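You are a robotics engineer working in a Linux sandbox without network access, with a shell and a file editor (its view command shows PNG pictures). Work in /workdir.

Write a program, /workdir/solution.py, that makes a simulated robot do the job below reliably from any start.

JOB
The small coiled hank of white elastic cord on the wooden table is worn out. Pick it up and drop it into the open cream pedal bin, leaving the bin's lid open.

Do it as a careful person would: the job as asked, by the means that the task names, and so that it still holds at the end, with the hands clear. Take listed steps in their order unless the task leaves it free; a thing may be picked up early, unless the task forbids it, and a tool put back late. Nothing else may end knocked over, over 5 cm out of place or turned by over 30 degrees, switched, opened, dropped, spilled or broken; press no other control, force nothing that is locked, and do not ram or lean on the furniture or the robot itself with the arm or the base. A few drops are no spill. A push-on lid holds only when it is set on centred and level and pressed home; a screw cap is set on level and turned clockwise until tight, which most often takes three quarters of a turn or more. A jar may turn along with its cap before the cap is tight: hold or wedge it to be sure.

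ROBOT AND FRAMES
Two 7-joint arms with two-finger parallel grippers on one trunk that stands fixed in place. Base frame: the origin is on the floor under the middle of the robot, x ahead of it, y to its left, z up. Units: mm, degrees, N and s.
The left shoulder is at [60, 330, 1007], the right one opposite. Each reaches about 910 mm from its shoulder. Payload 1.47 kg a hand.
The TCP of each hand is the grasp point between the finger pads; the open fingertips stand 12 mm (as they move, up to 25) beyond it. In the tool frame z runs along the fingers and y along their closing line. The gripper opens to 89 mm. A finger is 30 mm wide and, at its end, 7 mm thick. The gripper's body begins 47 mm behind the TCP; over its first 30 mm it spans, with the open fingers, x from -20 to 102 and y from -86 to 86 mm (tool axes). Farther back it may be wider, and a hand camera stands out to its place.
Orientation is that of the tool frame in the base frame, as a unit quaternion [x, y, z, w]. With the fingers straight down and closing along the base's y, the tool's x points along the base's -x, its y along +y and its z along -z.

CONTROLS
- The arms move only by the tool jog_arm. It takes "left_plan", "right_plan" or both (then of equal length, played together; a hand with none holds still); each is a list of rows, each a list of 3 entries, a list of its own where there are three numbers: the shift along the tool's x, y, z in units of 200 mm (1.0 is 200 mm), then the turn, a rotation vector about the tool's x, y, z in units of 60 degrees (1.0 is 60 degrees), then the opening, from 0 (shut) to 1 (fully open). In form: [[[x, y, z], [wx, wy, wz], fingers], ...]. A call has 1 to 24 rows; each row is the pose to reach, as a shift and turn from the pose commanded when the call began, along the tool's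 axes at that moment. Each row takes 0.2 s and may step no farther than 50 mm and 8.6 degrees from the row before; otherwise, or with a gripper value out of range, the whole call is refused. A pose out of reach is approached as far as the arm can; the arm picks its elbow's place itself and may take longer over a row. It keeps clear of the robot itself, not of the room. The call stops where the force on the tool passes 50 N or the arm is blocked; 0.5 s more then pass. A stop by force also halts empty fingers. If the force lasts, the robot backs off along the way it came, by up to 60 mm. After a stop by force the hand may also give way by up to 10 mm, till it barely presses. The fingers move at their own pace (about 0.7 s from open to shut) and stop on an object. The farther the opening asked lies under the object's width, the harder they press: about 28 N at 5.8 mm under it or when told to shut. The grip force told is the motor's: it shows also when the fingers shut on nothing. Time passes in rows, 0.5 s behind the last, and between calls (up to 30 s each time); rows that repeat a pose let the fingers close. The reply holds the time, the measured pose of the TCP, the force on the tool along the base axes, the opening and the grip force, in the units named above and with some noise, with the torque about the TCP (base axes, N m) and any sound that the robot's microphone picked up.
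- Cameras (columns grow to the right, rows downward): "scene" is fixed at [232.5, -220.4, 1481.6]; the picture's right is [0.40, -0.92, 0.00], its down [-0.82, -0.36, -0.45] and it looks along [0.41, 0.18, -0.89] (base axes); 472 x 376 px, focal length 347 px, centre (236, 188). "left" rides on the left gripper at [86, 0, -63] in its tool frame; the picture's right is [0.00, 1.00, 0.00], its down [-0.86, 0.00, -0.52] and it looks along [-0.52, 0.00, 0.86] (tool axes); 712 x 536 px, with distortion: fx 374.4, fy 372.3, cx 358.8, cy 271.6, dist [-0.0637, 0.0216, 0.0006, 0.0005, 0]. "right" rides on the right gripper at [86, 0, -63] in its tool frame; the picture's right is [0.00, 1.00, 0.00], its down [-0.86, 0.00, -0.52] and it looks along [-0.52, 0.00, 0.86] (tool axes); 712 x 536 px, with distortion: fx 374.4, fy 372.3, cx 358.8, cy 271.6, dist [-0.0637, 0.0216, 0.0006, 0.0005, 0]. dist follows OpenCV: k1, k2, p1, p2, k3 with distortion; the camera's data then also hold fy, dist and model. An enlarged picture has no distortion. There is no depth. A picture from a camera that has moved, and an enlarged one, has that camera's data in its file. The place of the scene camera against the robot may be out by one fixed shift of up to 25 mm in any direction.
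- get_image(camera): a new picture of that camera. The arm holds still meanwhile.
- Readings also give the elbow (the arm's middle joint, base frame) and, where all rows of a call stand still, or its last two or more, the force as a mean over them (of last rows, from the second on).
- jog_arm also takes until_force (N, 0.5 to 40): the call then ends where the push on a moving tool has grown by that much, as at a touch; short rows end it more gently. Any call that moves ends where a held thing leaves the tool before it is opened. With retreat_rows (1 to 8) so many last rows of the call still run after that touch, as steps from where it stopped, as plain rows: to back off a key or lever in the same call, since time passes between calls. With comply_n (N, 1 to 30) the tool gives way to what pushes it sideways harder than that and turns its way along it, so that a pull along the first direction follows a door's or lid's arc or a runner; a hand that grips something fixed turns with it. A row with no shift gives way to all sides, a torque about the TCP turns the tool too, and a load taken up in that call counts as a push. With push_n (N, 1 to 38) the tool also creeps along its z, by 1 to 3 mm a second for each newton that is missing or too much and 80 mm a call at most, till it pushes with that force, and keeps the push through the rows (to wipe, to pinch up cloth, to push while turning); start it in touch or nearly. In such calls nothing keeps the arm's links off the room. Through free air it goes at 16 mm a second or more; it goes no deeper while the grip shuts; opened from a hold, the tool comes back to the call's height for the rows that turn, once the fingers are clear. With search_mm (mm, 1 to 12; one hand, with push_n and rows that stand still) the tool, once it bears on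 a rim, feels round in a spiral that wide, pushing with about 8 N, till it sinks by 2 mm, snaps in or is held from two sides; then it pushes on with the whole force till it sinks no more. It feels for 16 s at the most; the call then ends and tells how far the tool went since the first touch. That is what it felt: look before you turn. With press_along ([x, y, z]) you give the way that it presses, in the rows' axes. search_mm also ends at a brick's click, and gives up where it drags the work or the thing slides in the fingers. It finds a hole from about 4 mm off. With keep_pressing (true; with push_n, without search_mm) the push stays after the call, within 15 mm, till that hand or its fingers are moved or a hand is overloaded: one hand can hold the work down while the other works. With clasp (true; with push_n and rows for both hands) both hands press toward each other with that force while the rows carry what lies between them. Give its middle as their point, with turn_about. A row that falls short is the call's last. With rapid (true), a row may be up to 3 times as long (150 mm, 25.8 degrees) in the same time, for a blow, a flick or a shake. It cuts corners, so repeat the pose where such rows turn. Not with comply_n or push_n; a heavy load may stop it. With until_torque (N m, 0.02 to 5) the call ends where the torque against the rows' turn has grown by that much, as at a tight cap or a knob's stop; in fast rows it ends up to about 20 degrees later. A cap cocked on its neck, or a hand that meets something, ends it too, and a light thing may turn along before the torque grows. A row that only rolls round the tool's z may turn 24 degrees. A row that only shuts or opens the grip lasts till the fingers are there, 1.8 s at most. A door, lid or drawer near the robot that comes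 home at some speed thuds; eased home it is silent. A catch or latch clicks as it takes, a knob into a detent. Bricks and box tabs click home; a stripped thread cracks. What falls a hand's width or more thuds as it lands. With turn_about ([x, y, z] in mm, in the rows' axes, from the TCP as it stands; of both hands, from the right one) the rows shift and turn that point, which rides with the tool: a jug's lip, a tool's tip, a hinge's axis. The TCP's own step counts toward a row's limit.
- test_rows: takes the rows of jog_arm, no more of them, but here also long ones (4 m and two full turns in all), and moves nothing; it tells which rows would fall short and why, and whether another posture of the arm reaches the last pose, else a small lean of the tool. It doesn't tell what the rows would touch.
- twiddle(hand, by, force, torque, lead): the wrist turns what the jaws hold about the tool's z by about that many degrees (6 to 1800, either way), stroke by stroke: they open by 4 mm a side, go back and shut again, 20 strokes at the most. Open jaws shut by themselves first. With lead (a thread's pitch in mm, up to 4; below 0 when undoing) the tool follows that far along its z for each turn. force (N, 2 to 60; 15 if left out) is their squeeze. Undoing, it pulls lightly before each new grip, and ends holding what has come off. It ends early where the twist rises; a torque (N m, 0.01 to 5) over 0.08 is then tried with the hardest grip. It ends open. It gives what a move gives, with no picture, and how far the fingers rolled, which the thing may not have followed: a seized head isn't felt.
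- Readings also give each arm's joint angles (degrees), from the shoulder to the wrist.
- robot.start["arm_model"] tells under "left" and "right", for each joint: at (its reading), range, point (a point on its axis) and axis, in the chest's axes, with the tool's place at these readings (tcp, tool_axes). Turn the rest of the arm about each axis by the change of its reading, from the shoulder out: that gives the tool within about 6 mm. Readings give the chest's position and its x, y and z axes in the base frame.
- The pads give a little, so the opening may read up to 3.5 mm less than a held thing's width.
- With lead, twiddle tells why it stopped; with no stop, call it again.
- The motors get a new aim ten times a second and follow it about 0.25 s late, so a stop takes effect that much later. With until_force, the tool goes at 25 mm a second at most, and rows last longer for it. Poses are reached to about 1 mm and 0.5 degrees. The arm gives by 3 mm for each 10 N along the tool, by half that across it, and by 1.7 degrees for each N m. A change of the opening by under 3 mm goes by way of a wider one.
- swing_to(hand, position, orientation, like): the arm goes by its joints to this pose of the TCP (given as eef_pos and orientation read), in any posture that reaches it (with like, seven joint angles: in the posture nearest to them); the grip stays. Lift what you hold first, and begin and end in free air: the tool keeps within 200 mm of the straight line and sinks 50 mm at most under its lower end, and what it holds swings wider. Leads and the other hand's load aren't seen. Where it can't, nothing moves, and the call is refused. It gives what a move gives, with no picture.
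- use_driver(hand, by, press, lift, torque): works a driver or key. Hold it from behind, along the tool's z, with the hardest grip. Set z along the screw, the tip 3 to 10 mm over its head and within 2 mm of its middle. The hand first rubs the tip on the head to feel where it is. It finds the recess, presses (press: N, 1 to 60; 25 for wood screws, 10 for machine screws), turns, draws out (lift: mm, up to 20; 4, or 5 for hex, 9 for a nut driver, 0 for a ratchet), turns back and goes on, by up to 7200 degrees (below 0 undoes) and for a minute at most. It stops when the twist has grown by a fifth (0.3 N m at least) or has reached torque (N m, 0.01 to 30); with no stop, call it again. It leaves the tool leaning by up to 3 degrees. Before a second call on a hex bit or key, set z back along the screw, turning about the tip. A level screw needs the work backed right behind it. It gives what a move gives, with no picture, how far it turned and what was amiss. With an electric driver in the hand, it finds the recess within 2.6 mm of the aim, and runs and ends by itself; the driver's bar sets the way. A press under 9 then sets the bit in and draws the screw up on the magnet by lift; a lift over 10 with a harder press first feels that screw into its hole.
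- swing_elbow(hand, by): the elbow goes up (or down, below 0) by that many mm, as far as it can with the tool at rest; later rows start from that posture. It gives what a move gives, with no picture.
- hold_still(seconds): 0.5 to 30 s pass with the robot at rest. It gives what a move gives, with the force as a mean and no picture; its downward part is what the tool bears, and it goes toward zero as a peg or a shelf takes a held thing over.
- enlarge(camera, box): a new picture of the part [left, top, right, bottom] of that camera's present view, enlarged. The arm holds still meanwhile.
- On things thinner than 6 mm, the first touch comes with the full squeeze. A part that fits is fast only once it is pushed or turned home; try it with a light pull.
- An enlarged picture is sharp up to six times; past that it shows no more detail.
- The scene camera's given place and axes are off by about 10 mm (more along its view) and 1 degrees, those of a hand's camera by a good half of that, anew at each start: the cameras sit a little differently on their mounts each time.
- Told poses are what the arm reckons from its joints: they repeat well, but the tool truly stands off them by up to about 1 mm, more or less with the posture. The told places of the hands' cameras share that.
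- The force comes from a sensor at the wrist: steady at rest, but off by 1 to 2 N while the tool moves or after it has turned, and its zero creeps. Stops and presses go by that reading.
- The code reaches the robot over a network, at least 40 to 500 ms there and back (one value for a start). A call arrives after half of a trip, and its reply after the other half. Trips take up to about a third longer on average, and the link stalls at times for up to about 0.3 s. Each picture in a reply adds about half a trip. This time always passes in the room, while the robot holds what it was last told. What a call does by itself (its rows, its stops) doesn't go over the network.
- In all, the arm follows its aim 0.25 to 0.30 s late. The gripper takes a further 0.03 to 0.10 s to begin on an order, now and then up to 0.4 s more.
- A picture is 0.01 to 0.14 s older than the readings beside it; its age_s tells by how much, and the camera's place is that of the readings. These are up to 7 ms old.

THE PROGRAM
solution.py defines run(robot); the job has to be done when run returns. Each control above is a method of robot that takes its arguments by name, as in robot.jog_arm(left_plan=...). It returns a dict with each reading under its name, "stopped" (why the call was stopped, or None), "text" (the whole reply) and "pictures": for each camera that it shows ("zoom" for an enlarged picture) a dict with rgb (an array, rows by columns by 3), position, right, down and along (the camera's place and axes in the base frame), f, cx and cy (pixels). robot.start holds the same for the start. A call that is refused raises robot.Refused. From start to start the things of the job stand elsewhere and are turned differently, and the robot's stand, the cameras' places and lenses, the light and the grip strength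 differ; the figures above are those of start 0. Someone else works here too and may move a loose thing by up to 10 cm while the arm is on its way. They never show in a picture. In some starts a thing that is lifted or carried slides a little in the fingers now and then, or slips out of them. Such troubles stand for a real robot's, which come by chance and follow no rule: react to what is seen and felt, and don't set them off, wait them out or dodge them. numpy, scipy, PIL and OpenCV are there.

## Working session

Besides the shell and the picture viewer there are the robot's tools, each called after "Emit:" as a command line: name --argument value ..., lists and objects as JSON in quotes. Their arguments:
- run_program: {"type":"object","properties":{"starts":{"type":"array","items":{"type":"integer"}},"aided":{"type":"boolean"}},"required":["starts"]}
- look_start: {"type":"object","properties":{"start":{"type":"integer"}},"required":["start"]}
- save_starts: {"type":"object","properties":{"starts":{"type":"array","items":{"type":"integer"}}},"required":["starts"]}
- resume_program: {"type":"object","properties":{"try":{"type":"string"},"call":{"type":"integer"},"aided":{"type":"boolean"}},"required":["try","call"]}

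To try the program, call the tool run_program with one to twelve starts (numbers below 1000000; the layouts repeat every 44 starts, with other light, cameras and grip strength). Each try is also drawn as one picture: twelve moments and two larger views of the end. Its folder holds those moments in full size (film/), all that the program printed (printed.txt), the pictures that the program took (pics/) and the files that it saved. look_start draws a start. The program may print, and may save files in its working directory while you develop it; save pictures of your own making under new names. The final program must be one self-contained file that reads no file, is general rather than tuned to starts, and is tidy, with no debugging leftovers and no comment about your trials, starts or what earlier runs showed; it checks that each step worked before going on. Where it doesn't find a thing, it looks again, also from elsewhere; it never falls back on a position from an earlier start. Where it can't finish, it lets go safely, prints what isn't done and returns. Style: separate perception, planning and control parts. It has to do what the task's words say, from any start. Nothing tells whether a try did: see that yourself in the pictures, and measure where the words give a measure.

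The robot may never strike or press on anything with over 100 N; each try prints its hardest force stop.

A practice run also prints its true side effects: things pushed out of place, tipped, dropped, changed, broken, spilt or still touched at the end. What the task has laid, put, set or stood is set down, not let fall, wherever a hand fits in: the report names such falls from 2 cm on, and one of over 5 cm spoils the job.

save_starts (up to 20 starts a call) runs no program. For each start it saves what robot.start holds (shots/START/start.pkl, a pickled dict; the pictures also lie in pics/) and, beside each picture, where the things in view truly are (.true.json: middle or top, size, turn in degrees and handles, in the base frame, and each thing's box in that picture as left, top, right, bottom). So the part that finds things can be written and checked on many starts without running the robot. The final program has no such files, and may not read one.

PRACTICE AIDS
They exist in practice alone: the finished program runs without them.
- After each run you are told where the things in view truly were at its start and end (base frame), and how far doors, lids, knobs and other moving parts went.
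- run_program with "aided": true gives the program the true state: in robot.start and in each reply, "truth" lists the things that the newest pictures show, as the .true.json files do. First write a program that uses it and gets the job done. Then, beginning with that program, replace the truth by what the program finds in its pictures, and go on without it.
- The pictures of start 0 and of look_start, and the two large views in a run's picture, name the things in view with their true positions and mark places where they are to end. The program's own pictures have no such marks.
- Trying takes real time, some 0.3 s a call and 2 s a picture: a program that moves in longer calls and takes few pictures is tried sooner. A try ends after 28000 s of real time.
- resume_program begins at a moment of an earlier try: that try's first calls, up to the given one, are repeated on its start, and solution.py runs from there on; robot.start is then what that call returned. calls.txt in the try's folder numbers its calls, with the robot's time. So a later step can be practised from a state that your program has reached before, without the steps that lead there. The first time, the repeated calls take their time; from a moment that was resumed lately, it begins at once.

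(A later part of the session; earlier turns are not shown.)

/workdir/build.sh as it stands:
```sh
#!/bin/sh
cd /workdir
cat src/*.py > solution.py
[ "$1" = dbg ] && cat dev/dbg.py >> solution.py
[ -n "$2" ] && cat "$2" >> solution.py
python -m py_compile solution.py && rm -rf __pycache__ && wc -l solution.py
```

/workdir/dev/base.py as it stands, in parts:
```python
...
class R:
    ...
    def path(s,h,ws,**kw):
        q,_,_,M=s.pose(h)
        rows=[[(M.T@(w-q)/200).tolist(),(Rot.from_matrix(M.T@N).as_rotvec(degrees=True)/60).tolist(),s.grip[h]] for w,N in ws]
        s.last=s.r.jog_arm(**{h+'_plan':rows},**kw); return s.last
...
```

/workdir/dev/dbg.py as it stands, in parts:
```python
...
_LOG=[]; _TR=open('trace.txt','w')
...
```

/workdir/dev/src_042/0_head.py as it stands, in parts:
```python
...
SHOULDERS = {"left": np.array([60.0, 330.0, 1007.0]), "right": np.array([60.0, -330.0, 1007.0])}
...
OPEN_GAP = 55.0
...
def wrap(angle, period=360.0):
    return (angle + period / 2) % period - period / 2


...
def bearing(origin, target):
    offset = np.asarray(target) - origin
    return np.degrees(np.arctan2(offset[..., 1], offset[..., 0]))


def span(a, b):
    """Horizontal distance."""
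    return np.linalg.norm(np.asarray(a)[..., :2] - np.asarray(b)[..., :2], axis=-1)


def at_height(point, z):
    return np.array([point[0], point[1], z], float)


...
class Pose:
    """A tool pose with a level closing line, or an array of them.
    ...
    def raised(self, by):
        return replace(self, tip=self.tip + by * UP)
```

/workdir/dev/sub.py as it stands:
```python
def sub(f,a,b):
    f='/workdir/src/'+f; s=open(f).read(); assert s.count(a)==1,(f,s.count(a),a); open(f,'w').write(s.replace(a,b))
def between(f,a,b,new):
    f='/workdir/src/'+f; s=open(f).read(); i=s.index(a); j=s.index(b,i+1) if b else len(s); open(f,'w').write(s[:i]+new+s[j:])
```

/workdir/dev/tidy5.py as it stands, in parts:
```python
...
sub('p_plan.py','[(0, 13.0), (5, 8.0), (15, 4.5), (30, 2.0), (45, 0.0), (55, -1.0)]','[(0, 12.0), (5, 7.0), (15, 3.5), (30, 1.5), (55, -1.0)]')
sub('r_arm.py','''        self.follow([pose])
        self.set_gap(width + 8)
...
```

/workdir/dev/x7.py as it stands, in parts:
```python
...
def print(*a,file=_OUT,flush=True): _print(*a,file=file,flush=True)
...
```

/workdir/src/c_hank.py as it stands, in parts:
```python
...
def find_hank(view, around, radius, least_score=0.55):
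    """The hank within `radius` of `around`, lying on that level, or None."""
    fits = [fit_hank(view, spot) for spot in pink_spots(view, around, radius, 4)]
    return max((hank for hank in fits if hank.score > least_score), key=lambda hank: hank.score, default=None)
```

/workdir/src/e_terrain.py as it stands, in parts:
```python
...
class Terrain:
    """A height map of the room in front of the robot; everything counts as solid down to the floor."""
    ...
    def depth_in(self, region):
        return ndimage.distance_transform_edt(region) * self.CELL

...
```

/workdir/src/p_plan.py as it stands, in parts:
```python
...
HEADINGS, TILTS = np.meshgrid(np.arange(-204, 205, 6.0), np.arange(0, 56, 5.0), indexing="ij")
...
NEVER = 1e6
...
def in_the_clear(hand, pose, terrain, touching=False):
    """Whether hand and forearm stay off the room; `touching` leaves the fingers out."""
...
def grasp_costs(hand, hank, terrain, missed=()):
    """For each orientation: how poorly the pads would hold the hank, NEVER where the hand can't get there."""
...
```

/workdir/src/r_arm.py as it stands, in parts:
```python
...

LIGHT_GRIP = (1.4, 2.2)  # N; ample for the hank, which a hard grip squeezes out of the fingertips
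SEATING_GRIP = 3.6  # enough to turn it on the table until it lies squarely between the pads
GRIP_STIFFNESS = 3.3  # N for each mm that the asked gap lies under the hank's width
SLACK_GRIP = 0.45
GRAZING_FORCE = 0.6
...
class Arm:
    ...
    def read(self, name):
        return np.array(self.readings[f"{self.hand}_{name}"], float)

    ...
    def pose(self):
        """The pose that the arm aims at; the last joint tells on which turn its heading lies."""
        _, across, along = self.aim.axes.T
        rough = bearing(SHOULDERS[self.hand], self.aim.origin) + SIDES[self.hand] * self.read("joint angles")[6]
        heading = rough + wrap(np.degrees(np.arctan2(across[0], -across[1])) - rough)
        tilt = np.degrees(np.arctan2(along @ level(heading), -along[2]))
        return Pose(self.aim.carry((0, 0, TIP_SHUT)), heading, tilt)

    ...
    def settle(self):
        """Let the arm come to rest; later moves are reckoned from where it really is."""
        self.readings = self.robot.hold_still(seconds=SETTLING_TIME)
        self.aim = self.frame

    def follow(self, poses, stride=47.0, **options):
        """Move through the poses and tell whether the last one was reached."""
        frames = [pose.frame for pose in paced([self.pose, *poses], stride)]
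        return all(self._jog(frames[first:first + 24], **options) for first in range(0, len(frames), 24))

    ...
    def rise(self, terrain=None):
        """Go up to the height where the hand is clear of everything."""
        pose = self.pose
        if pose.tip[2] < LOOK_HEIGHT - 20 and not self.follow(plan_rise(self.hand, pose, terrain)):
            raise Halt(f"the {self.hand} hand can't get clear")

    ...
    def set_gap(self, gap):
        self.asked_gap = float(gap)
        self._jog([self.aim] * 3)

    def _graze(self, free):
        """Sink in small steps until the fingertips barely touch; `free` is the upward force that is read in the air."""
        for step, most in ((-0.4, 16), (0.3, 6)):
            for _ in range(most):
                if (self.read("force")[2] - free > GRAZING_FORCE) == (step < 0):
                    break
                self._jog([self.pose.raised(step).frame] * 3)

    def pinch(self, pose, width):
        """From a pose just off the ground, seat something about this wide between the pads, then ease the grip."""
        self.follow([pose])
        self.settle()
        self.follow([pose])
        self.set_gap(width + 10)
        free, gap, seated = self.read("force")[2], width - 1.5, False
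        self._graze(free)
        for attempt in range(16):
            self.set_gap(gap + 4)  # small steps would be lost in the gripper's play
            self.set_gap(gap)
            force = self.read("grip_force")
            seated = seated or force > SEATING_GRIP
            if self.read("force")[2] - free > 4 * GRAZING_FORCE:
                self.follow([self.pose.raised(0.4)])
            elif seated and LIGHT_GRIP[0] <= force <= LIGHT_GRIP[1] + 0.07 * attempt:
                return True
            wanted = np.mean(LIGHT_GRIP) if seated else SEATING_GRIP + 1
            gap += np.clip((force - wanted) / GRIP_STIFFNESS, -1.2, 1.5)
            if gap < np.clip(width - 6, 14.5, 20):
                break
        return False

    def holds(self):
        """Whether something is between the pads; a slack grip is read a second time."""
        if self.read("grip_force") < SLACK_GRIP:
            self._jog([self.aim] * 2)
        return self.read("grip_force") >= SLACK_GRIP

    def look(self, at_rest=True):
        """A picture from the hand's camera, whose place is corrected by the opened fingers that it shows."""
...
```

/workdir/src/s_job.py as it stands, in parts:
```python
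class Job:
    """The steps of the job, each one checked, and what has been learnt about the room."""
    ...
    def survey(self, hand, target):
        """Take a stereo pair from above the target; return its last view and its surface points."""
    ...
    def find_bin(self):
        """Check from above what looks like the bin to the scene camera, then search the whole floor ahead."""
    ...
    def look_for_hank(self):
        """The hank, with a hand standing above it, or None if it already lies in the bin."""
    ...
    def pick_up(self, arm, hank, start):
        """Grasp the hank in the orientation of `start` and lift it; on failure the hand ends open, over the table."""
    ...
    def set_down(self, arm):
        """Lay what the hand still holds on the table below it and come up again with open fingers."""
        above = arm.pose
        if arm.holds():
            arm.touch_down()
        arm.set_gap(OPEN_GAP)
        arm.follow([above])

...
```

```bash
cd /workdir; cat src/c_hank.py dev/x6.py dev/x7.py dev/dbg.py dev/summ.py; ls runs | tail -12
```

```text
def turned(shape, yaw, side):
    return shape[..., :1] * level(yaw) + side * shape[..., 1:] * level(yaw + 90)


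@dataclass
class Hank:
    centre: np.ndarray
    yaw: float
    side: int  # 1 the usual way up, -1 turned over
    score: float = 0.0
    surroundings: np.ndarray = None  # surface points round it; None for bare table

    @property
    def outline(self):
        return self.centre + turned(HANK_OUTLINE, self.yaw, self.side)

    @property
    def ground(self):
        return self.centre[2] - HANK_THICKNESS / 2

    def relief(self, places):
        """How far the surface at these places near the hank stands above the ground that it lies on."""
        if self.surroundings is None:
            return np.zeros(places.shape[:-1])
        nearest = cKDTree(self.surroundings[:, :2]).query(places[..., :2], k=15)[1]
        return np.median(self.surroundings[nearest, 2], axis=-1) - self.ground

    def width(self, direction):
        return float(np.ptp(self.outline @ level(direction)))

    def lies_as(self, other, distance):
        return (span(self.centre, other.centre) < distance and self.side == other.side
                and abs(wrap(self.yaw - other.yaw)) < 15)


def pink_spots(view, around, radius, count, least_strength=0.03):
    """Places on the level of `around` where a spot of the band's size is pinker than all that surrounds it."""
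    step = max(radius / 400, 0.6)
    grid = level_grid(around, radius, step)
    red, green, blue = np.log(view.colours(grid) + 15).transpose(2, 0, 1)
    pink = cv2.GaussianBlur(red + blue - 2 * green, (0, 0), 1.5 / step)
    reach = round(10 / step)
    ring = cv2.circle(np.zeros((2 * reach + 1,) * 2, np.uint8), (reach, reach), reach, 1)
    strength = (pink - cv2.dilate(pink, ring)) * (view.shows(grid) & (span(grid, around) < radius))
    peaks = (strength == ndimage.maximum_filter(strength, 3 * reach)) & (strength > least_strength)
    return grid[peaks][np.argsort(-strength[peaks])[:count]]


def fit_hank(view, spot):
    """Best pose of the hank's outline round a pink spot.

    The score is the share of the outline's pattern that colour and texture explain, whatever the hank lies on.
    """
    step, slack = 0.5, 7
    grid = level_grid(spot, 27, step)
    colours = view.colours(grid)
    log = np.log(cv2.GaussianBlur(colours, (0, 0), 1.2) + 15)
    detail = np.abs(np.log(colours[..., 1] + 15) - log[..., 1])
    features = np.dstack([log, np.sqrt(cv2.GaussianBlur(detail, (0, 0), 1.5))])
    used = (span(grid, spot) > 4.5) & (span(grid, spot) < 27) & view.shows(grid)
    if used.sum() < 4000:
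        return Hank(spot, 0.0, 1)
    samples = features[used] - features[used].mean(0)
    spread, directions = np.linalg.eigh(samples.T @ samples / len(samples))
    planes = np.zeros((5, *used.shape), np.float32)
    planes[:4, used] = (samples @ directions / np.sqrt(spread + 2e-5)).T
    planes[4] = used
    middle = len(used) // 2 - slack

    def fit(yaw, side):
        pattern = np.zeros((2 * middle + 1,) * 2, np.float32)
        corners = turned(HANK_OUTLINE - HANK_BAND, yaw, side)[:, :2] / step + middle
        cv2.fillPoly(pattern, [np.round(corners * 16).astype(np.int32)], 1.0, shift=4)
        means = np.array([cv2.matchTemplate(plane, pattern, cv2.TM_CCORR) for plane in planes]) / len(samples)
        scores = (means[:4] ** 2).sum(0) / np.maximum(means[4] * (1 - means[4]), 0.06)
        row, column = np.unravel_index(scores.argmax(), scores.shape)
        band = spot + step * np.array([column - slack, row - slack, 0])
        return Hank(band - turned(HANK_BAND, yaw, side), yaw, side, float(scores.max()))

    best = max((fit(yaw, side) for yaw in range(0, 360, 12) for side in (1, -1)), key=lambda hank: hank.score)
    return max((fit(best.yaw + turn, best.side) for turn in range(-8, 9, 2)), key=lambda hank: hank.score)


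def find_hank(view, around, radius, least_score=0.55):
    """The hank within `radius` of `around`, lying on that level, or None."""
    fits = [fit_hank(view, spot) for spot in pink_spots(view, around, radius, 4)]
    return max((hank for hank in fits if hank.score > least_score), key=lambda hank: hank.score, default=None)



# ---- experiment: hold statistics by grip force
def _exp(robot):
    global LIGHT_GRIP
    job=Job(robot); _LOG.clear()
    for arm in job.arms.values(): arm.set_gap(OPEN_GAP); arm.rise()
    job.find_bin(); place=None; hand=None; home=None; S=SHOULDERS['left']; arm=job.arms['left']; hank=None
    try:
      for cyc,(tilt,grip) in enumerate(CASES):
        LIGHT_GRIP=grip
        if hank is None:
            job.hand,job.place=hand,place; hank=job.look_for_hank(); hand=job.hand
            if place is not None: print('   moved',int(span(place,hank.centre)))
            T=job.terrain=Terrain(job.clouds.values(),job.bin,job.table_height)
            if hand!='left': job.survey('left',hank.centre); hand='left'
        _LOG.clear()
        if home is None:
            d=T.depth_in(T.bare).clip(0,110)-(span(T.cells,S)-620).clip(min=0)-1e3*~T.bare; home=T.cells.reshape(-1,3)[d.argmax()]; print('home',home,d.max())
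        c=grasp_costs('left',hank,T)
        offs=wrap(hank.side*(HEADINGS+90-hank.yaw)-62,180)
        c=np.where(c<NEVER,np.abs(offs)+np.abs(TILTS-tilt)+np.abs(HEADINGS-bearing(S,hank.centre))/100,NEVER)
        k=np.unravel_index(c.argmin(),c.shape); place=hank.centre
        above=Pose(at_height(hank.centre,hank.ground+45),HEADINGS[k],TILTS[k]); st={}
        tail='ahead' if (hank.outline[0]-hank.centre)@level(above.heading)>0 else 'behind'
        op=Arm.pinch
        def pinch(a,p,w):
            n=robot.n; r=op(a,p,w); st.update(w=round(w,1),gap=float(a.read('finger_gap')),gf=float(a.read('grip_force')),calls=robot.n-n,ok=bool(r),z=round(a.frame.origin[2]-p.frame.origin[2],1)); return r
        Arm.pinch=pinch; ok=job.pick_up(arm,hank,above); Arm.pinch=op
        head=f"C{cyc} s{hank.side} t{above.tilt:.0f} {tail} off {offs[k]:.0f} {st.get('gap')}/{st.get('gf')} z{st.get('z')} n{st.get('calls')}"
        if not ok: print(head,'MOVED' if not st else 'PICKFAIL' if not st.get('ok') else 'LIFTLOSS'); hank=None; continue
        t0=arm.readings['time_s']; H=Pose(at_height(home,above.tip[2]-15),float(bearing(S,home)),above.tilt); out=[]
        ok=arm.follow([H]) and arm.holds()
        for rep in range(6):
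            if not ok: break
            out.append(f"{arm.read('grip_force')}")
            ok=arm.follow([Pose(H.tip+[0,45*np.sin(j*np.pi/4),10-10*np.cos(j*np.pi/4)],H.heading+14*np.sin(j*np.pi/8),H.tilt) for j in range(1,17)]) and arm.holds()
        print(head,'OK' if ok else 'LOST',round(arm.readings['time_s']-t0,1),' '.join(out))
        arm.follow([arm.pose.raised(15)]); job.set_down(arm); place=arm.pose.tip
        hank=find_hank(arm.look(),at_height(place,job.table_height+3.5),60) if ok else None
    except Halt as e: print('halt',e)
_run=_exp
_print=print; _OUT=open('res.txt','w')
def print(*a,file=_OUT,flush=True): _print(*a,file=file,flush=True)
CASES=[(t,g) for t in (0,5,0,10,0,5,0) for g in ((1.4,2.2),(3.0,4.5))]

# ---- experiment: watch the hank in the fingers
_SH=[]
def _snap(arm,tag):
    r=arm.robot.enlarge(camera=arm.hand,box=[290,310,430,415]); f=arm.frame
    t=[t for t in r.get('truth',[]) if t['name'][:3]=='ela']
    loc=(np.array(t[0]['centre'])-f.origin)@f.axes if t else None
    _SH.append((tag,float(arm.readings['time_s']),r['pictures']['zoom']['rgb'][::2,::2],loc,float(arm.read('finger_gap')),float(arm.read('grip_force')))); _LOG.clear()
def _exp(robot):
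    global LIGHT_GRIP
    job=Job(robot); _LOG.clear()
    for arm in job.arms.values(): arm.set_gap(OPEN_GAP); arm.rise()
    job.find_bin(); place=None; hand=None; home=None; S=SHOULDERS['left']; arm=job.arms['left']; hank=None
    cases=list(CASES)
    try:
      for cyc in range(len(CASES)+3):
        if not cases: break
        tilt,grip,turn,n=cases[0]
        if hank is None:
            job.hand,job.place=hand,place; hank=job.look_for_hank(); hand=job.hand
            if place is not None: print('   moved',(hank.centre-place)[:2])
            T=job.terrain=Terrain(job.clouds.values(),job.bin,job.table_height)
            if hand!='left': job.survey('left',hank.centre); hand='left'
        if home is None:
            d=T.depth_in(T.bare).clip(0,110)-(span(T.cells,S)-620).clip(min=0)-1e3*~T.bare; home=T.cells.reshape(-1,3)[d.argmax()]; print('home',home,d.max())
        c=grasp_costs('left',hank,T)
        offs=wrap(hank.side*(HEADINGS+90-hank.yaw)-62,180)
        c=np.where(c<NEVER,np.abs(offs)+np.abs(TILTS-tilt)+np.abs(HEADINGS-bearing(S,hank.centre))/100,NEVER)
        k=np.unravel_index(c.argmin(),c.shape); place=hank.centre
        above=Pose(at_height(hank.centre,hank.ground+45),HEADINGS[k],TILTS[k])
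        if not job.pick_up(arm,hank,above): print(cyc,'no pick'); hank=None; continue
        cases.pop(0)
        H=Pose(at_height(home,above.tip[2]),float(bearing(S,home)),above.tilt)
        ok=arm.follow([H]) and arm.holds()
        if ok and grip: arm.set_gap(arm.read('finger_gap')-grip)
        if ok and turn: ok=arm.follow([Pose(H.tip+[0,0,50],H.heading,turn)])
        t0=arm.readings['time_s']; P=arm.pose
        for rep in range(n):
            _snap(arm,f'C{cyc} g{grip} t{turn}')
            ok=ok and arm.holds()
            if not ok: break
            ok=arm.follow([P.raised(8*(rep%2==0))],stride=2)
        print(f'C{cyc} grip {grip} turn {turn}','OK' if ok else 'LOST',round(arm.readings['time_s']-t0,1),arm.readings['stopped'])
        arm.follow([H]); job.set_down(arm); place=arm.pose.tip
        hank=find_hank(arm.look(),at_height(place,job.table_height+3.5),60) if ok else None
    except Halt as e: print('halt',e)
    finally: pickle.dump(_SH,open('shots.pkl','wb'))
_run=_exp
_print=print; _OUT=open('res.txt','w')
def print(*a,file=_OUT,flush=True): _print(*a,file=file,flush=True)
CASES=[(0,0,0,16),(0,2.5,0,12),(0,2.5,0,12),(0,2.5,0,12)]


# ======================= DEBUG (not part of the final program)
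import pickle, time
np.set_printoptions(precision=1, suppress=True, linewidth=200)
_LOG=[]; _TR=open('trace.txt','w')
def _t(*a): print(*a,file=_TR,flush=True)
def _short(v):
    if isinstance(v,Hank): return f'Hank({v.centre} yaw {wrap(v.yaw):.0f} side {v.side} sc {v.score:.2f})'
    if isinstance(v,Pose): return f'Pose({v.tip} {v.heading:.0f} {v.tilt:.0f})'
    if isinstance(v,Plan): return f'Plan({v.hand}>{v.next_hand} cost {v.cost:.2f} n {len(v.poses)} {_short(v.poses[0])}..{_short(v.poses[-1])})'
    if isinstance(v,Bin): return f'Bin({v.centre} {v.lid_side})'
    if isinstance(v,Arm): return v.hand
    if isinstance(v,(list,tuple)): return '['+', '.join(_short(x) for x in v)+']' if len(v)<4 else f'[{len(v)}: ..{_short(v[-1])}]'
    if isinstance(v,np.ndarray): return str(v) if v.size<8 else f'arr{v.shape}'
    if isinstance(v,(float,np.floating)): return f'{v:.1f}'
    if isinstance(v,(View,Terrain,Job)): return ''
    return str(v)
_D=[0]
def _trace(f,name,pre=False,keep=False):
    def g(*a,**k):
        s=f"{'  '*_D[0]}{name}({', '.join(x for x in map(_short,a) if x)})"
        if pre: _t(s+' ...')
        _D[0]+=1
        try: r=f(*a,**k)
        finally: _D[0]-=1
        _t((f"{'  '*_D[0]}{name}" if pre else s)+' -> '+_short(r))
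        if keep: _LOG.append((name,[x.__dict__ if isinstance(x,(Hank,Terrain)) else None for x in a][0:1],None))
        return r
    return g
for _n in ['find_hank','confirm_bin','bin_mouths','plan_job','plan_travel','table_level','band_shows_in','cord_has_come_into']: globals()[_n]=_trace(globals()[_n],_n)
for _n in ['survey','find_bin','look_for_hank','pick_up','set_down','relay','drop','bin_still_there','shows_in_bin']: setattr(Job,_n,_trace(getattr(Job,_n),_n,True))
for _n in ['follow','touch_down','pinch','holds']: setattr(Arm,_n,_trace(getattr(Arm,_n),_n))
class _Spy:
    def __init__(s,r): s.r=r; s.start=r.start; s.Refused=r.Refused; s.n=0; s.last={k:v for k,v in r.start.items() if k!='pictures'}
    def __getattr__(s,name):
        def call(**k):
            s.n+=1
            try: L=getattr(s.r,name)(**k)
            except s.r.Refused as e: _t('  '*_D[0]+f'#{s.n} {name} REFUSED {e}'); raise
            if name in('get_image','enlarge'):
                _LOG.append((s.n,name,k,L,s.last)); _t('  '*_D[0]+f"#{s.n} {name} {k} "+' '.join(f"T[{t['name'][:3]} {t.get('centre')} {t.get('yaw')}]" for t in L.get('truth',[]) if t['name'][:3] in('ela','ped')))
            else:
                s.last={a:b for a,b in L.items() if a!='pictures'}
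                h=s.h=k.get('hand') or ([a[:-5] for a in k if a.endswith('_plan')]+[s.__dict__.get('h','left')])[0]
                ex=[l for l in L['text'].split('\n') if not l.startswith(('left_','right_','chest','time_s')) and 'joints allow' not in l]
                _t('  '*_D[0]+f"#{s.n} t{L['time_s']} {name} {h} n{len(k.get(h+'_plan',[]))} {L[h+'_eef_pos']} ask {k[h+'_plan'][-1][2]*88.9 if h+'_plan' in k else 0:.1f} gap {L[h+'_finger_gap']} gf {L[h+'_grip_force']} F {L[h+'_force']} el {np.round(L[h+'_elbow'])} {(L['stopped'] or '')[:70]} {[e for e in ex if not e.startswith('stopped')] or ''}")
            return L
        return call
_run=run
def run(robot):
    try: _run(_Spy(robot))
    finally: pickle.dump(_LOG,open('log.pkl','wb'))
_PL=[]; _pj=plan_job
def plan_job(hank,terrain,*a):
    p=_pj(hank,terrain,*a)
    _PL.append(dict(hank=dict(hank.__dict__),terrain={k:v for k,v in terrain.__dict__.items() if k not in('bin','_sphere_floors')},bin=dict(terrain.bin.__dict__),args=[a[0]],poses=p and [dict(q.__dict__) for q in p.poses]))
    pickle.dump(_PL,open('plans.pkl','wb')); return p
import re,sys,glob
for n in sys.argv[1:]:
  for r in sorted(glob.glob(f'/workdir/runs/{int(n):03d}_start*'),key=lambda r:int(r.split('start')[1])):
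    L=open(r+'/trace.txt').read().split('\n'); o=[]; last=''
    for l in L:
        s=l.strip()
        if 'jog_arm' in s: last=re.search(r'gap (\S+) gf (\S+)',s).expand(r'\1/\2')
        if s.startswith('plan_job'):
            m=re.search(r'Plan\((\w)\w*>(\w)\w* cost (\S+) n \d+ Pose\(\[[^]]*\] (\S+) (\S+)\)\.\.Pose\(\[.*?([\d.]+) *\] (\S+) (\S+)\)',s)
            o.append(f'\n     '+','.join(x.split('.')[0] for x in re.search(r'Hank\(\[([^]]*)',s)[1].split())+f' {m[1]}{"" if m[2]=="N" else ">"+m[2]} c{m[3]} h{m[4]} t{m[5]} z{float(m[6]):.0f} t{m[8][:-1]}' if m else 'NOPLAN')
        for k,v in (('pick_up -> False','PICKFAIL'),('drop -> False','DROPFAIL'),('drop -> True','ok'),('bin_still_there -> False','BINMOVED'),('shows_in_bin -> False','notinbin')):
            if s.startswith(k): o.append(v)
        if s.startswith(('band_shows','cord_has')): o.append(s[:4]+'+-'[s.endswith('False')])
        if s.startswith('pinch('): o.append(f'pinch {last}'+'!'*s.endswith('False'))
        if s.startswith('touch_down') and s.endswith('None'): o.append('NOTOUCH')
        if s.startswith('plan_travel') and s.endswith('None'): o.append('NOTRAVEL')
        if 'REFUSED' in s: o.append('REFUSED')
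        if 'held thing left' in s: o.append('LEFT@'+re.search(r'\[[^]]*\]',s)[0])
        elif 'stopped' in s and 'force on the tool changed' not in s: o.append('STOP:'+s[s.index('stopped'):][:70])
        if s.startswith('follow') and s.endswith('False') and 'stopped' not in prev: o.append('SHORT')
        if re.match(r'find_hank.* 28\.5\]',s): o.append('('+s[-8:].strip(')')+')')
        if 'leant' in s: o.append('LEANT:'+s[s.index('leant')-20:][:60])
        prev=s
    print(r.split('/')[-1],f"surveys {sum('survey(' in l for l in L)}",' '.join(o))
045_start99
046_start98
047_start11
047_start20
047_start97
047_start98
048_start15
048_start21
048_start3
048_start89
049_start15
049_start89
```

```bash
cd /workdir; for r in runs/048_*; do echo == $r; cat $r/res.txt; done; cat src/e_terrain.py; cat dev/sub.py
```

```text
== runs/048_start15
home [410.   40.  750.4] 110.0
C0 s1 t0 behind off 2 25.2/2.3 z-0.9 n18 OK 26.0 2.8 2.4 2.5 2.9 2.7 3.0
C1 s1 t0 behind off 2 25.7/4.4 z-1.7 n19 LOST 15.9 4.1 4.2 4.5 4.5
   moved 42
C2 s1 t5 behind off 2 25.2/1.4 z-2.0 n18 OK 25.4 0.6 0.6 1.0 1.2 1.3 0.5
C3 s1 t5 behind off -2 25.7/4.2 z-1.7 n15 LOST 13.1 4.2 4.0 4.0
   moved 43
C4 s1 t0 behind off 0 25.7/2.1 z-1.5 n24 OK 25.2 1.8 2.0 2.2 2.0 1.8 2.2
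C5 s1 t0 behind off -2 25.2/3.2 z-1.6 n27 LOST 4.6 3.3
   moved 64
C6 s1 t10 behind off -2 25.7/2.4 z-1.4 n22 OK 25.0 2.6 2.1 1.8 2.4 1.9 2.5
C7 s1 t10 behind off -2 24.5/4.2 z-1.1 n22 LOST 17.3 4.3 4.0 3.8 3.8
   moved 4
C8 s1 t0 behind off -2 25.9/2.3 z-1.4 n20 OK 25.5 2.4 2.5 2.4 2.5 1.8 1.9
C9 s1 t0 behind off -2 25.9/3.4 z-1.2 n20 LOST 10.3 3.2 3.3 2.9
   moved 22
C10 s1 t5 behind off 2 25.2/2.2 z-1.3 n20 OK 26.4 1.8 2.3 2.2 2.2 2.3 2.2
C11 s1 t5 behind off -2 25.2/3.0 z-1.3 n23 LOST 2.9 3.3
   moved 82
C12 s-1 t0 behind off -2 25.2/2.5 z-1.6 n30 OK 25.9 3.0 2.4 2.4 2.6 2.1 2.5
C13 s-1 t0 behind off 0 25.2/4.4 z-1.3 n29 LOST 9.9 5.3 4.7
== runs/048_start21
home [670.  470.  746.7] 94.14059086724592
C0 s1 t0 behind off 2 None/None zNone nNone MOVED
   moved 62
C1 s1 t0 behind off 0 25.1/3.7 z-1.6 n17 LOST 2.6 
   moved 24
C2 s-1 t5 behind off 0 25.1/1.7 z-1.2 n15 OK 26.6 2.7 1.6 2.1 2.4 1.9 2.2
C3 s-1 t5 behind off -2 25.8/3.5 z-1.5 n15 OK 25.7 3.3 2.8 3.6 2.6 2.8 2.9
C4 s-1 t0 behind off -2 25.5/1.9 z-1.9 n20 LOST 10.0 1.7 2.4
   moved 6
C5 s-1 t0 behind off 2 25.1/3.7 z-1.5 n20 LOST 3.3 
   moved 10
C6 s1 t10 ahead off -2 25.1/2.5 z-1.3 n25 OK 26.2 2.7 2.2 2.1 2.7 2.3 2.6
C7 s1 t10 ahead off 0 25.5/3.3 z-1.2 n20 LIFTLOSS
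   moved 16
C8 s1 t0 ahead off 0 25.5/2.2 z-1.3 n24 OK 27.6 2.3 2.3 2.3 2.2 2.4 2.4
C9 s1 t0 ahead off 0 26.2/4.0 z-1.3 n25 LOST 3.6 3.6
   moved 14
C10 s-1 t5 behind off 0 25.1/2.2 z-1.5 n21 OK 26.7 2.5 2.2 2.1 2.5 2.3 2.1
C11 s-1 t5 behind off 2 25.8/4.1 z-1.7 n19 LOST 5.8 4.7
   moved 77
C12 s-1 t0 ahead off 2 25.1/1.7 z-1.3 n21 OK 27.0 1.7 2.3 2.3 2.4 2.4 2.3
C13 s-1 t0 ahead off -2 25.1/4.0 z-1.3 n28 LOST 10.2 3.7 3.4
== runs/048_start3
home [350. 500. 748.] 110.0
C0 s1 t0 ahead off -2 None/None zNone nNone MOVED
   moved 68
C1 s1 t0 ahead off 2 25.3/3.7 z-1.7 n22 LOST 7.5 3.5
   moved 41
C2 s1 t0 ahead off 2 25.3/2.1 z-1.6 n19 OK 24.1 2.5 2.4 2.9 2.7 2.9 2.4
C3 s1 t5 ahead off -2 25.3/3.0 z-1.5 n19 LOST 7.9 2.8 3.4
   moved 22
C4 s1 t0 ahead off 0 25.3/1.6 z-1.3 n25 OK 24.1 2.2 2.6 2.8 2.4 2.3 2.3
C5 s1 t0 ahead off 0 25.3/3.2 z-1.4 n22 LOST 4.5 2.9
   moved 71
C6 s1 t10 ahead off 2 25.3/2.5 z-1.4 n25 OK 24.0 2.6 1.8 2.2 1.7 2.3 2.4
C7 s1 t5 ahead off 0 25.3/3.4 z-1.6 n19 LOST 4.0 2.6
   moved 50
C8 s1 t0 ahead off 0 25.5/2.0 z-1.4 n22 LOST 2.0 
   moved 6
C9 s1 t0 ahead off -2 25.3/3.6 z-1.4 n20 LOST 20.2 4.0 3.4 3.0 2.4 2.0
   moved 97
C10 s-1 t5 ahead off 2 25.3/1.9 z-1.7 n25 OK 24.9 2.6 1.8 2.3 2.5 1.9 1.7
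C11 s-1 t5 ahead off 2 25.3/3.4 z-1.0 n18 OK 23.9 3.8 3.7 3.8 3.4 3.6 3.3
C12 s-1 t0 ahead off 2 25.3/1.5 z-1.6 n20 OK 24.0 1.0 0.9 0.9 1.2 1.3 1.3
C13 s-1 t0 ahead off 2 25.3/4.3 z-1.6 n17 OK 24.4 4.0 4.5 4.4 3.3 3.5 3.9
== runs/048_start89
home [500. 210. 751.] 110.0
C0 s1 t0 behind off 28 None/None zNone nNone MOVED
   moved 55
C1 s1 t45 ahead off 0 25.6/4.3 z-1.4 n15 LOST 12.5 4.1 3.8
   moved 17
C2 s-1 t5 behind off -2 25.3/2.0 z-1.2 n21 OK 25.6 2.2 2.3 2.2 2.1 1.7 1.8
C3 s-1 t5 behind off 0 25.3/3.3 z-1.4 n23 LOST 5.7 3.0
   moved 50
C4 s-1 t0 behind off 0 25.3/2.4 z-1.3 n21 OK 24.7 2.3 2.4 2.2 2.2 2.6 2.2
C5 s-1 t0 behind off -2 26.4/4.3 z-1.3 n18 LOST 2.2 
   moved 11
C6 s1 t10 behind off 0 25.3/2.3 z-1.5 n19 OK 26.2 2.2 3.0 2.0 2.5 2.4 2.7
C7 s1 t10 behind off -2 25.3/3.2 z-1.4 n21 LOST 5.7 2.2
   moved 35
C8 s1 t0 behind off -2 25.3/2.5 z-1.4 n28 OK 24.5 2.2 2.6 3.1 3.0 3.0 2.2
C9 s1 t0 behind off 2 25.3/4.3 z-1.9 n16 LOST 2.0 1.5
   moved 36
C10 s1 t5 behind off -2 24.8/2.4 z-1.2 n26 OK 25.1 1.9 2.4 2.8 2.2 2.6 2.6
C11 s1 t5 behind off -2 25.3/4.3 z-1.3 n16 LOST 5.1 4.5
   moved 19
C12 s1 t0 behind off 2 25.3/2.3 z-1.5 n21 OK 24.8 2.8 2.9 3.0 3.1 2.6 2.8
C13 s1 t0 behind off 2 25.3/3.0 z-1.7 n16 LOST 9.1 3.2 2.9
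def hank_on_ground(view, points, around):
    """The hank in a view from above, at the height that the surface points give to the ground round it, or None."""
    hank = find_hank(view, around, 400)
    if hank is None:
        return None
    points = points[(span(points, hank.centre) < 100) & (np.abs(points[:, 2] - around[2]) < 80)]
    heights = points[span(points, hank.centre) < 40, 2]
    if len(heights) < 100:
        return None
    hank = find_hank(view, at_height(hank.centre, np.median(heights) + HANK_THICKNESS / 2), 60)
    return hank and replace(hank, surroundings=points)


def table_plane(points, height):
    """Slopes and offset of the bare table top near this height, or None if the points show too little of it."""
    flat = points[np.abs(points[:, 2] - height) < 30][::7]
    if len(flat) < 4000:
        return None
    terms = np.c_[flat[:, :2], np.ones(len(flat))]
    errors = flat[:, 2] - np.percentile(flat[:, 2], 25)
    for tolerance in (5, 4, 3, 3, 2):
        close = np.abs(errors) < tolerance
        plane = np.linalg.lstsq(terms[close], flat[close, 2], rcond=None)[0]
        errors = flat[:, 2] - terms @ plane
    return plane


def table_level(points, hank):
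    """Height of the bare table top at the hank, which may lie higher, on something else."""
    plane = table_plane(points, hank.ground)
    return hank.ground if plane is None else float(hank.centre[:2] @ plane[:2] + plane[2])


def levelled(points, table_height):
    """The points, set so that the table top is level and at this height if they show enough of it."""
    plane = table_plane(points, table_height)
    return points if plane is None else points + (table_height - points[:, :2] @ plane[:2] - plane[2])[:, None] * UP


class Terrain:
    """A height map of the room in front of the robot; everything counts as solid down to the floor."""
    CELL = 10.0
    CORNER = np.array([0.0, -1000.0])
    SHAPE = (140, 200)
    OWN_TRUNK = 210.0  # what lies behind this x is the robot itself

    def __init__(self, clouds, bin_, table_height):
        self.bin, self.tight_spot = bin_, None
        self.cells = np.stack([*(np.indices(self.SHAPE) * self.CELL + self.CORNER[:, None, None]),
                               np.full(self.SHAPE, table_height)], -1)
        self.top = np.zeros(self.SHAPE)
        self.bare = np.zeros(self.SHAPE, bool)
        for points in clouds:
            self._add(levelled(points[points[:, 0] > self.OWN_TRUNK], table_height), table_height)
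        self.table = self._convex_part(np.abs(self.top - table_height) < 25)
        self.top[self.table] = np.maximum(self.top[self.table], table_height)
        self.bare = ndimage.binary_closing(self.bare, iterations=3) & self.table & (self.top < table_height + 8)
        for edge in (bin_.rim, bin_.lid_edge):
            np.maximum.at(self.top, self.index(edge), edge[:, 2])
        self._sphere_floors = {}

    def index(self, points):
        cells = np.round((np.asarray(points)[..., :2] - self.CORNER) / self.CELL).astype(int)
        return tuple(np.clip(cells[..., axis], 0, self.SHAPE[axis] - 1) for axis in (0, 1))

    def _add(self, points, table_height):
        """Enter one cloud, apart from the bin, whose shape is known."""
        points = points[(span(points, self.bin.centre) > 220) | (points[:, 2] > LID_LEVEL + BIN_RADIUS + 50)]
        cell = np.ravel_multi_index(self.index(points), self.SHAPE)
        order = np.lexsort((-points[:, 2], cell))
        cells, first, count = np.unique(cell[order], return_index=True, return_counts=True)
        cells, tops = cells[count > 8], points[order[first[count > 8] + 8], 2]
        self.top.flat[cells] = np.maximum(self.top.flat[cells], tops)
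        self.bare.flat[cells] |= np.abs(tops - table_height) < 5

    def _convex_part(self, mask):
        labels, count = ndimage.label(ndimage.binary_opening(mask))
        hull = np.zeros(self.SHAPE, np.uint8)
        if count:
            largest = labels == 1 + np.bincount(labels.ravel())[1:].argmax()
            cv2.fillConvexPoly(hull, cv2.convexHull(cv2.findNonZero(largest.astype(np.uint8))), 1)
        return hull > 0

    def _lowest_centres(self, radius):
        if radius not in self._sphere_floors:
            reach = int(radius / self.CELL)
            squares = radius ** 2 - (self.CELL ** 2 * (np.indices((2 * reach + 1,) * 2) - reach) ** 2).sum(0)
            self._sphere_floors[radius] = ndimage.grey_dilation(self.top, footprint=squares > 0,
                                                                structure=np.sqrt(np.abs(squares)))
        return self._sphere_floors[radius]

    def clears(self, centres, radius):
        """Which spheres of this radius stay off everything; round the tight spot they give up most of their margin."""
        cells, heights = self.index(centres), centres[..., 2]
        clear = heights > self._lowest_centres(radius)[cells]
        if self.tight_spot is not None:
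            clear |= (span(centres, self.tight_spot) < 100) & (heights > self._lowest_centres(radius - 15)[cells])
        return clear

    def depth_in(self, region):
        return ndimage.distance_transform_edt(region) * self.CELL

    def slip_risk(self):
        """How bad it is if the hank slips above each cell: harmless on bare table or in the bin, worst on the floor."""
        risk = np.interp(self.depth_in(self.table), (10, 60), (1.0, 0.06)) + 0.15 * (self.table & ~self.bare)
        return np.where(span(self.cells, self.bin.centre) < BIN_RADIUS - 30, 0.06, risk)


def sub(f,a,b):
    f='/workdir/src/'+f; s=open(f).read(); assert s.count(a)==1,(f,s.count(a),a); open(f,'w').write(s.replace(a,b))
def between(f,a,b,new):
    f='/workdir/src/'+f; s=open(f).read(); i=s.index(a); j=s.index(b,i+1) if b else len(s); open(f,'w').write(s[:i]+new+s[j:])
```

```bash
cd /workdir; ls shots/0 shots/0/pics; python - <<'E'
import json,glob
print(open(glob.glob('shots/0/pics/*scene*.true.json')[0]).read()[:2500])
E
ls runs/043_start89; cat runs/043_start89/printed.txt; grep -n "held thing" -B12 -A6 runs/043_start89/trace.txt | cut -c1-220
```

```text
shots/0:
pics
start.pkl

shots/0/pics:
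000_left.json
000_left.png
000_left.true.json
000_right.json
000_right.png
000_right.true.json
000_scene.json
000_scene.png
000_scene.true.json
{"time_s": 0.0, "things": [{"name": "elastic cord hank", "centre": [692.0, 70.0, 753.0], "size": [30.0, 24.0, 7.0], "yaw": -63.0, "tilt": 0, "foot_top_z": [750.0, 757.0], "box": [195, 129, 207, 137]}, {"name": "pedal bin", "centre": [522.0, -218.0, 172.0], "size": [250.0, 250.0, 345.0], "yaw": -109.0, "tilt": 0, "foot_top_z": [0.0, 345.0], "box": [232, 237, 308, 324]}, {"name": "sponge", "centre": [911.0, -515.0, 816.0], "corners": [[910.0, -568.0, 803.0], [961.0, -495.0, 803.0], [912.0, -461.0, 803.0], [861.0, -534.0, 817.0]], "top_z": 832.0}]}
calls.txt
film
film.png
log.pkl
pics
plans.pkl
printed.txt
solution.py
trace.txt
EMPTY False (0, 0.03, 1.0)
FULL True (7, 0.36, 1.0)
Done: the hank lies in the bin.
```

```bash
cd /workdir; cp -r src dev/src_light
python - <<'E'
import sys; sys.path.insert(0,'dev')
from sub import *
between('r_arm.py','LIGHT_GRIP = ','GRIP_STIFFNESS','FIRM_GRIP = 6.0  # N\n')
sub('r_arm.py','SLACK_GRIP = 0.45','SLACK_GRIP = 1.0')
between('r_arm.py','    def pinch(','    def holds(','''    def pinch(self, pose, width):
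        """From a pose just off the ground, seat something about this wide between the pads and grip it firmly."""
        self.follow([pose])
        self.settle()
        self.follow([pose])
        self.set_gap(width + 10)
        free, gap = self.read("force")[2], width - 1.5
        self._graze(free)
        for _ in range(16):
            self.set_gap(gap + 4)  # small steps would be lost in the gripper's play
            self.set_gap(gap)
            force = self.read("grip_force")
            if self.read("force")[2] - free > 4 * GRAZING_FORCE:
                self.follow([self.pose.raised(0.4)])
            elif force > FIRM_GRIP:
                return True
            gap += np.clip((force - FIRM_GRIP - 1) / GRIP_STIFFNESS, -1.2, 0)
            if self.read("finger_gap") < np.clip(width - 5, 15.5, 21):
                break
        return False

''')
E
cat > dev/x8.py <<'E'

# ---- experiment: firm holds, carried in circles, by orientation
_SH=[]
def _snap(arm,tag):
    r=arm.robot.enlarge(camera=arm.hand,box=[290,310,430,415]); f=arm.frame
    t=[t for t in r.get('truth',[]) if t['name'][:3]=='ela']
    loc=(np.array(t[0]['centre'])-f.origin)@f.axes if t else None
    _SH.append((tag,float(arm.readings['time_s']),r['pictures']['zoom']['rgb'][::2,::2],loc,float(arm.read('finger_gap')),float(arm.read('grip_force')))); _LOG.clear()
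    return loc
def _exp(robot):
    global FIRM_GRIP
    job=Job(robot); _LOG.clear()
    for arm in job.arms.values(): arm.set_gap(OPEN_GAP); arm.rise()
    job.find_bin(); place=None; hand=None; home=None; S=SHOULDERS['left']; arm=job.arms['left']; hank=None
    cases=list(CASES)
    try:
      for cyc in range(len(CASES)+4):
        if not cases: break
        grip,turn,n=cases[0]; FIRM_GRIP=grip
        if hank is None:
            job.hand,job.place=hand,place; hank=job.look_for_hank(); hand=job.hand
            if place is not None: print('   moved',int(span(place,hank.centre)))
            T=job.terrain=Terrain(job.clouds.values(),job.bin,job.table_height)
            if hand!='left': job.survey('left',hank.centre); hand='left'
        if home is None:
            d=T.depth_in(T.bare).clip(0,130)-np.abs(span(T.cells,S)-620).clip(min=60)*0.5-1e3*~T.bare
            cs=T.cells.reshape(-1,3); ps=Pose(cs+[0,0,105],bearing(S,cs),np.full(len(cs),90.))
            d=d.ravel()-1e3*~in_the_clear('left',ps,T)
            home=cs[d.argmax()]; print('home',home,d.max())
        c=grasp_costs('left',hank,T)
        offs=wrap(hank.side*(HEADINGS+90-hank.yaw)-62,180)
        c=np.where(c<NEVER,np.abs(offs)+np.abs(TILTS)+np.abs(HEADINGS-bearing(S,hank.centre))/100,NEVER)
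        k=np.unravel_index(c.argmin(),c.shape); place=hank.centre
        above=Pose(at_height(hank.centre,hank.ground+45),HEADINGS[k],TILTS[k])
        if not job.pick_up(arm,hank,above): print(cyc,'no pick'); hank=None; continue
        t00=arm.readings['time_s']; head=f"C{cyc} t{above.tilt:.0f} grip {arm.read('grip_force')} turn {turn}"
        H=Pose(at_height(home,above.tip[2]),float(bearing(S,home)),above.tilt)
        ok=arm.follow([H]) and arm.holds()
        if ok and turn: ok=arm.follow([Pose(H.tip+[0,0,60],H.heading,turn)]) and arm.holds()
        t0=arm.readings['time_s']; P=arm.pose; out=[]
        if ok:
          cases.pop(0)
          for rep in range(n):
            loc=_snap(arm,head); out.append(f"{arm.read('finger_gap')}/{arm.read('grip_force')}{'' if loc is None else np.round(loc).astype(int)}")
            ok=arm.follow([Pose(P.tip+[0,45*np.sin(j*np.pi/4),10-10*np.cos(j*np.pi/4)],P.heading,P.tilt) for j in range(1,17)]) and arm.holds()
            if not ok: break
        print(head,'OK' if ok else 'LOST',round(t0-t00,1),round(arm.readings['time_s']-t0,1),' '.join(out),(arm.readings['stopped'] or '')[:30])
        place=arm.pose.tip; arm.follow([H]); job.set_down(arm)
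        hank=find_hank(arm.look(),at_height(H.tip,job.table_height+3.5),60) if ok else None
    except Halt as e: print('halt',e)
    finally: pickle.dump(_SH,open('shots.pkl','wb'))
_run=_exp
_print=print; _OUT=open('res.txt','w')
def print(*a,file=_OUT,flush=True): _print(*a,file=file,flush=True)
CASES=[(6,90,5),(6,0,5),(6,90,5),(13,0,5),(6,90,5),(13,90,5),(6,0,5),(13,0,5)]
E
./build.sh dbg dev/x8.py
```

```text
1267 solution.py
```

Emit:
run_program --starts '[15,89,21]' --aided true

```text
start 15: the program ran to its end; ended at 455 s after 288 calls; force stops 0; side effects: none; picture: runs/050_start15/film.png
truly, at the start (base frame, mm): elastic cord hank middle [452.0, 266.0, 753.0], turned 1.0 degrees; pedal bin middle [531.0, -401.0, 172.0], turned 128.0 degrees; cotton square middle [675.0, 34.0, 763.0], its own corners [[571.0, 136.0, 764.0], [569.0, -58.0, 763.0], [767.0, -61.0, 763.0], [768.0, 133.0, 763.0]], 100% lying open; wool pressing mat middle [680.0, 38.0, 756.0], turned -90.0 degrees; stiff felt square middle [715.0, 225.0, 751.0], turned -96.0 degrees; die press lever middle [756.0, 330.0, 881.0], turned to -0.0 degrees (shut 0.0, open 36.0); stiff felt square middle [783.0, 225.0, 751.0], turned -87.0 degrees
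truly, at the end (base frame, mm): elastic cord hank middle [646.0, 344.0, 753.0], turned -50.0 degrees; pedal bin middle [531.0, -401.0, 172.0], turned 128.0 degrees; die press lever middle [756.0, 330.0, 881.0], turned to -0.0 degrees (shut 0.0, open 36.0); stiff felt square middle [715.0, 225.0, 751.0], turned -96.0 degrees; tailor's chalk middle [611.0, 532.0, 753.0], turned -70.0 degrees; stiff felt square middle [783.0, 225.0, 751.0], turned -87.0 degrees; cotton square middle [675.0, 34.0, 763.0], its own corners [[571.0, 136.0, 764.0], [569.0, -58.0, 763.0], [767.0, -61.0, 763.0], [768.0, 133.0, 763.0]], 100% lying open; stiff felt square middle [851.0, 225.0, 751.0], turned -78.0 degrees
truly, parts that move: die press lever turns from 0 (shut) to 36 (open) degrees: -0 at the start, -0 to -0 on the way, -0 at the end

start 89: the program ran to its end; ended at 897 s after 563 calls; force stops 0; side effects: pressed on table with the arm or base; picture: runs/050_start89/film.png
truly, at the start (base frame, mm): elastic cord hank middle [675.0, 309.0, 753.0], turned -128.0 degrees; pedal bin middle [340.0, -431.0, 172.0], turned 28.0 degrees; cotton square middle [775.0, 34.0, 763.0], its own corners [[671.0, 136.0, 764.0], [669.0, -58.0, 763.0], [867.0, -61.0, 763.0], [868.0, 133.0, 763.0]], 100% lying open; wool pressing mat middle [780.0, 38.0, 756.0], turned -90.0 degrees; stiff felt square middle [815.0, 225.0, 751.0], turned -96.0 degrees
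truly, at the end (base frame, mm): elastic cord hank middle [605.0, 639.0, 752.0], turned -168.0 degrees; pedal bin middle [340.0, -431.0, 172.0], turned 28.0 degrees; tailor's chalk middle [711.0, 532.0, 753.0], turned -70.0 degrees; die press lever middle [856.0, 330.0, 881.0], turned to -0.0 degrees (shut 0.0, open 36.0)
truly, parts that move: die press lever turns from 0 (shut) to 36 (open) degrees: -0 at the start, -0 to -0 on the way, -0 at the end; right bead box latch turns from 0 (shut) to 70 (open) degrees: 70 at the start, 70 to 70 on the way, 70 at the end; bead box lid turns from 0 (shut) to 184 (open) degrees: 184 at the start, 184 to 184 on the way, 184 at the end; left bead box latch turns from 0 (shut) to 70 (open) degrees: 70 at the start, 70 to 70 on the way, 70 at the end

start 21: the program ran to its end; ended at 683 s after 444 calls; force stops 0; side effects: elastic hank on the floor; picture: runs/050_start21/film.png
truly, at the start (base frame, mm): elastic cord hank middle [737.0, 348.0, 753.0], turned -48.0 degrees; pedal bin middle [433.0, -171.0, 172.0], turned -109.0 degrees
truly, at the end (base frame, mm): elastic cord hank middle [898.0, 322.0, 3.0], turned -89.0 degrees; pedal bin middle [433.0, -171.0, 172.0], turned -109.0 degrees; stiff felt square middle [965.0, 275.0, 751.0], turned -96.0 degrees; tailor's chalk middle [861.0, 582.0, 753.0], turned -70.0 degrees; die press lever middle [1006.0, 380.0, 881.0], turned to -0.0 degrees (shut 0.0, open 36.0); cotton square middle [925.0, 84.0, 763.0], its own corners [[821.0, 185.0, 764.0], [819.0, -8.0, 763.0], [1017.0, -11.0, 763.0], [1018.0, 182.0, 763.0]], 100% lying open; wool pressing mat middle [930.0, 88.0, 756.0], turned -90.0 degrees; stiff felt square middle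 [1033.0, 275.0, 751.0], turned -87.0 degrees
truly, parts that move: die press lever turns from 0 (shut) to 36 (open) degrees: -0 at the start, -0 to -0 on the way, -0 at the end
```

```bash
cd /workdir; for r in runs/050_*; do echo == $r; cat $r/res.txt; done
```

```text
== runs/050_start15
home [580.  390.  747.8] 81.72504656604804
0 no pick
   moved 26
C1 t0 grip 9.0 turn 90 LOST 5.2 4.7 24.7/6.6[-5  0 23] stopped in row 16 (left hand):
   moved 151
C2 t0 grip 7.3 turn 0 LOST 1.6 7.5 25.9/8.0[ 0 -1 22] 25.9/7.4[-1 -2 21] stopped in row 10 (left hand):
   moved 20
C3 t0 grip 7.7 turn 90 LOST 1.5 0.0  stopped in row 3 (left hand): 
   moved 4
C4 t0 grip 7.8 turn 90 LOST 4.7 3.4 22.3/7.1[-3  0 22] stopped in row 11 (left hand):
   moved 101
5 no pick
   moved 0
6 no pick
   moved 0
7 no pick
   moved 0
8 no pick
   moved 0
9 no pick
   moved 0
10 no pick
   moved 0
11 no pick
== runs/050_start21
home [650.  320.  748.3] 64.86832980505139
C0 t0 grip 8.0 turn 90 LOST 5.5 2.8 25.1/8.1[-4  0 22] stopped in row 10 (left hand):
   moved 146
C1 t0 grip 7.3 turn 0 LOST 2.6 15.3 25.8/8.2[-3 -1 21] 25.8/7.4[-3 -1 21] 25.8/8.2[-3 -1 21] 25.5/7.5[-3 -1 20] stopped in row 7 (left hand): 
   moved 38
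C2 t0 grip 6.5 turn 90 LOST 2.1 0.0  stopped in row 4 (left hand): 
   moved 41
C3 t0 grip 7.7 turn 90 LOST 5.3 17.3 25.1/7.2[-4  0 24] 25.1/7.4[-4 -1 23] 24.7/6.5[-7 -1 21] 24.7/6.0[-7  0 21] stopped in row 1 (left hand): 
   moved 120
C4 t0 grip 13.7 turn 0 LOST 4.1 4.6 24.7/13.8[ 0 -1 22] stopped in row 16 (left hand):
   moved 53
C5 t0 grip 7.5 turn 90 LOST 6.3 0.0  stopped in row 2 (left hand): 
   moved 27
C6 t0 grip 7.9 turn 90 LOST 4.4 19.0 25.5/7.6[-3 -1 22] 25.5/7.4[-3 -2 22] 25.5/7.9[-2 -1 22] 25.5/7.2[-3 -2 21] 25.5/7.1[-2 -1 22] stopped in row 10 (left hand):
   moved 45
C7 t0 grip 4.8 turn 90 LOST 3.8 0.0  stopped in row 5 (left hand): 
   moved 81
C8 t0 grip 13.6 turn 90 LOST 4.7 3.1 24.7/13.9[-4 -1 24] stopped in row 12 (left hand):
halt the left hand can't get clear
== runs/050_start89
home [610.  640.  749.9] 98.06248474865697
C0 t0 grip 7.9 turn 90 LOST 8.1 1.2 22.4/8.1[-3  0 22] stopped in row 2 (left hand): 
   moved 91
C1 t5 grip 8.2 turn 0 LOST 2.1 11.1 25.3/8.0[-9 -1 21] 25.3/8.7[-10   0  22] 25.3/8.0[-10   0  22] stopped in row 9 (left hand): 
   moved 41
C2 t0 grip 6.9 turn 90 LOST 6.0 0.0  stopped in row 12 (left hand):
   moved 6
C3 t0 grip 8.0 turn 90 LOST 4.7 1.2 25.3/7.7[-2 -1 22] stopped in row 2 (left hand): 
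   moved 2
C4 t0 grip 15.3 turn 0 LOST 0.9 4.3 25.6/15.0[-4 -1 22] stopped in row 16 (left hand):
   moved 80
C5 t0 grip 5.3 turn 90 LOST 2.1 0.0  stopped in row 3 (left hand): 
   moved 41
C6 t0 grip 7.3 turn 90 LOST 5.5 0.0  stopped in row 12 (left hand):
   moved 1
C7 t0 grip 7.6 turn 90 LOST 4.4 0.0  stopped in row 12 (left hand):
   moved 1
C8 t0 grip 7.7 turn 90 LOST 4.8 0.0  stopped in row 12 (left hand):
   moved 153
C9 t0 grip 8.3 turn 90 LOST 6.9 4.4 24.8/7.0[-4  0 23] stopped in row 16 (left hand):
   moved 1
C10 t0 grip 14.8 turn 90 LOST 5.7 0.0  stopped in row 12 (left hand):
   moved 7
C11 t0 grip 14.9 turn 90 LOST 6.1 0.0  stopped in row 12 (left hand):
```

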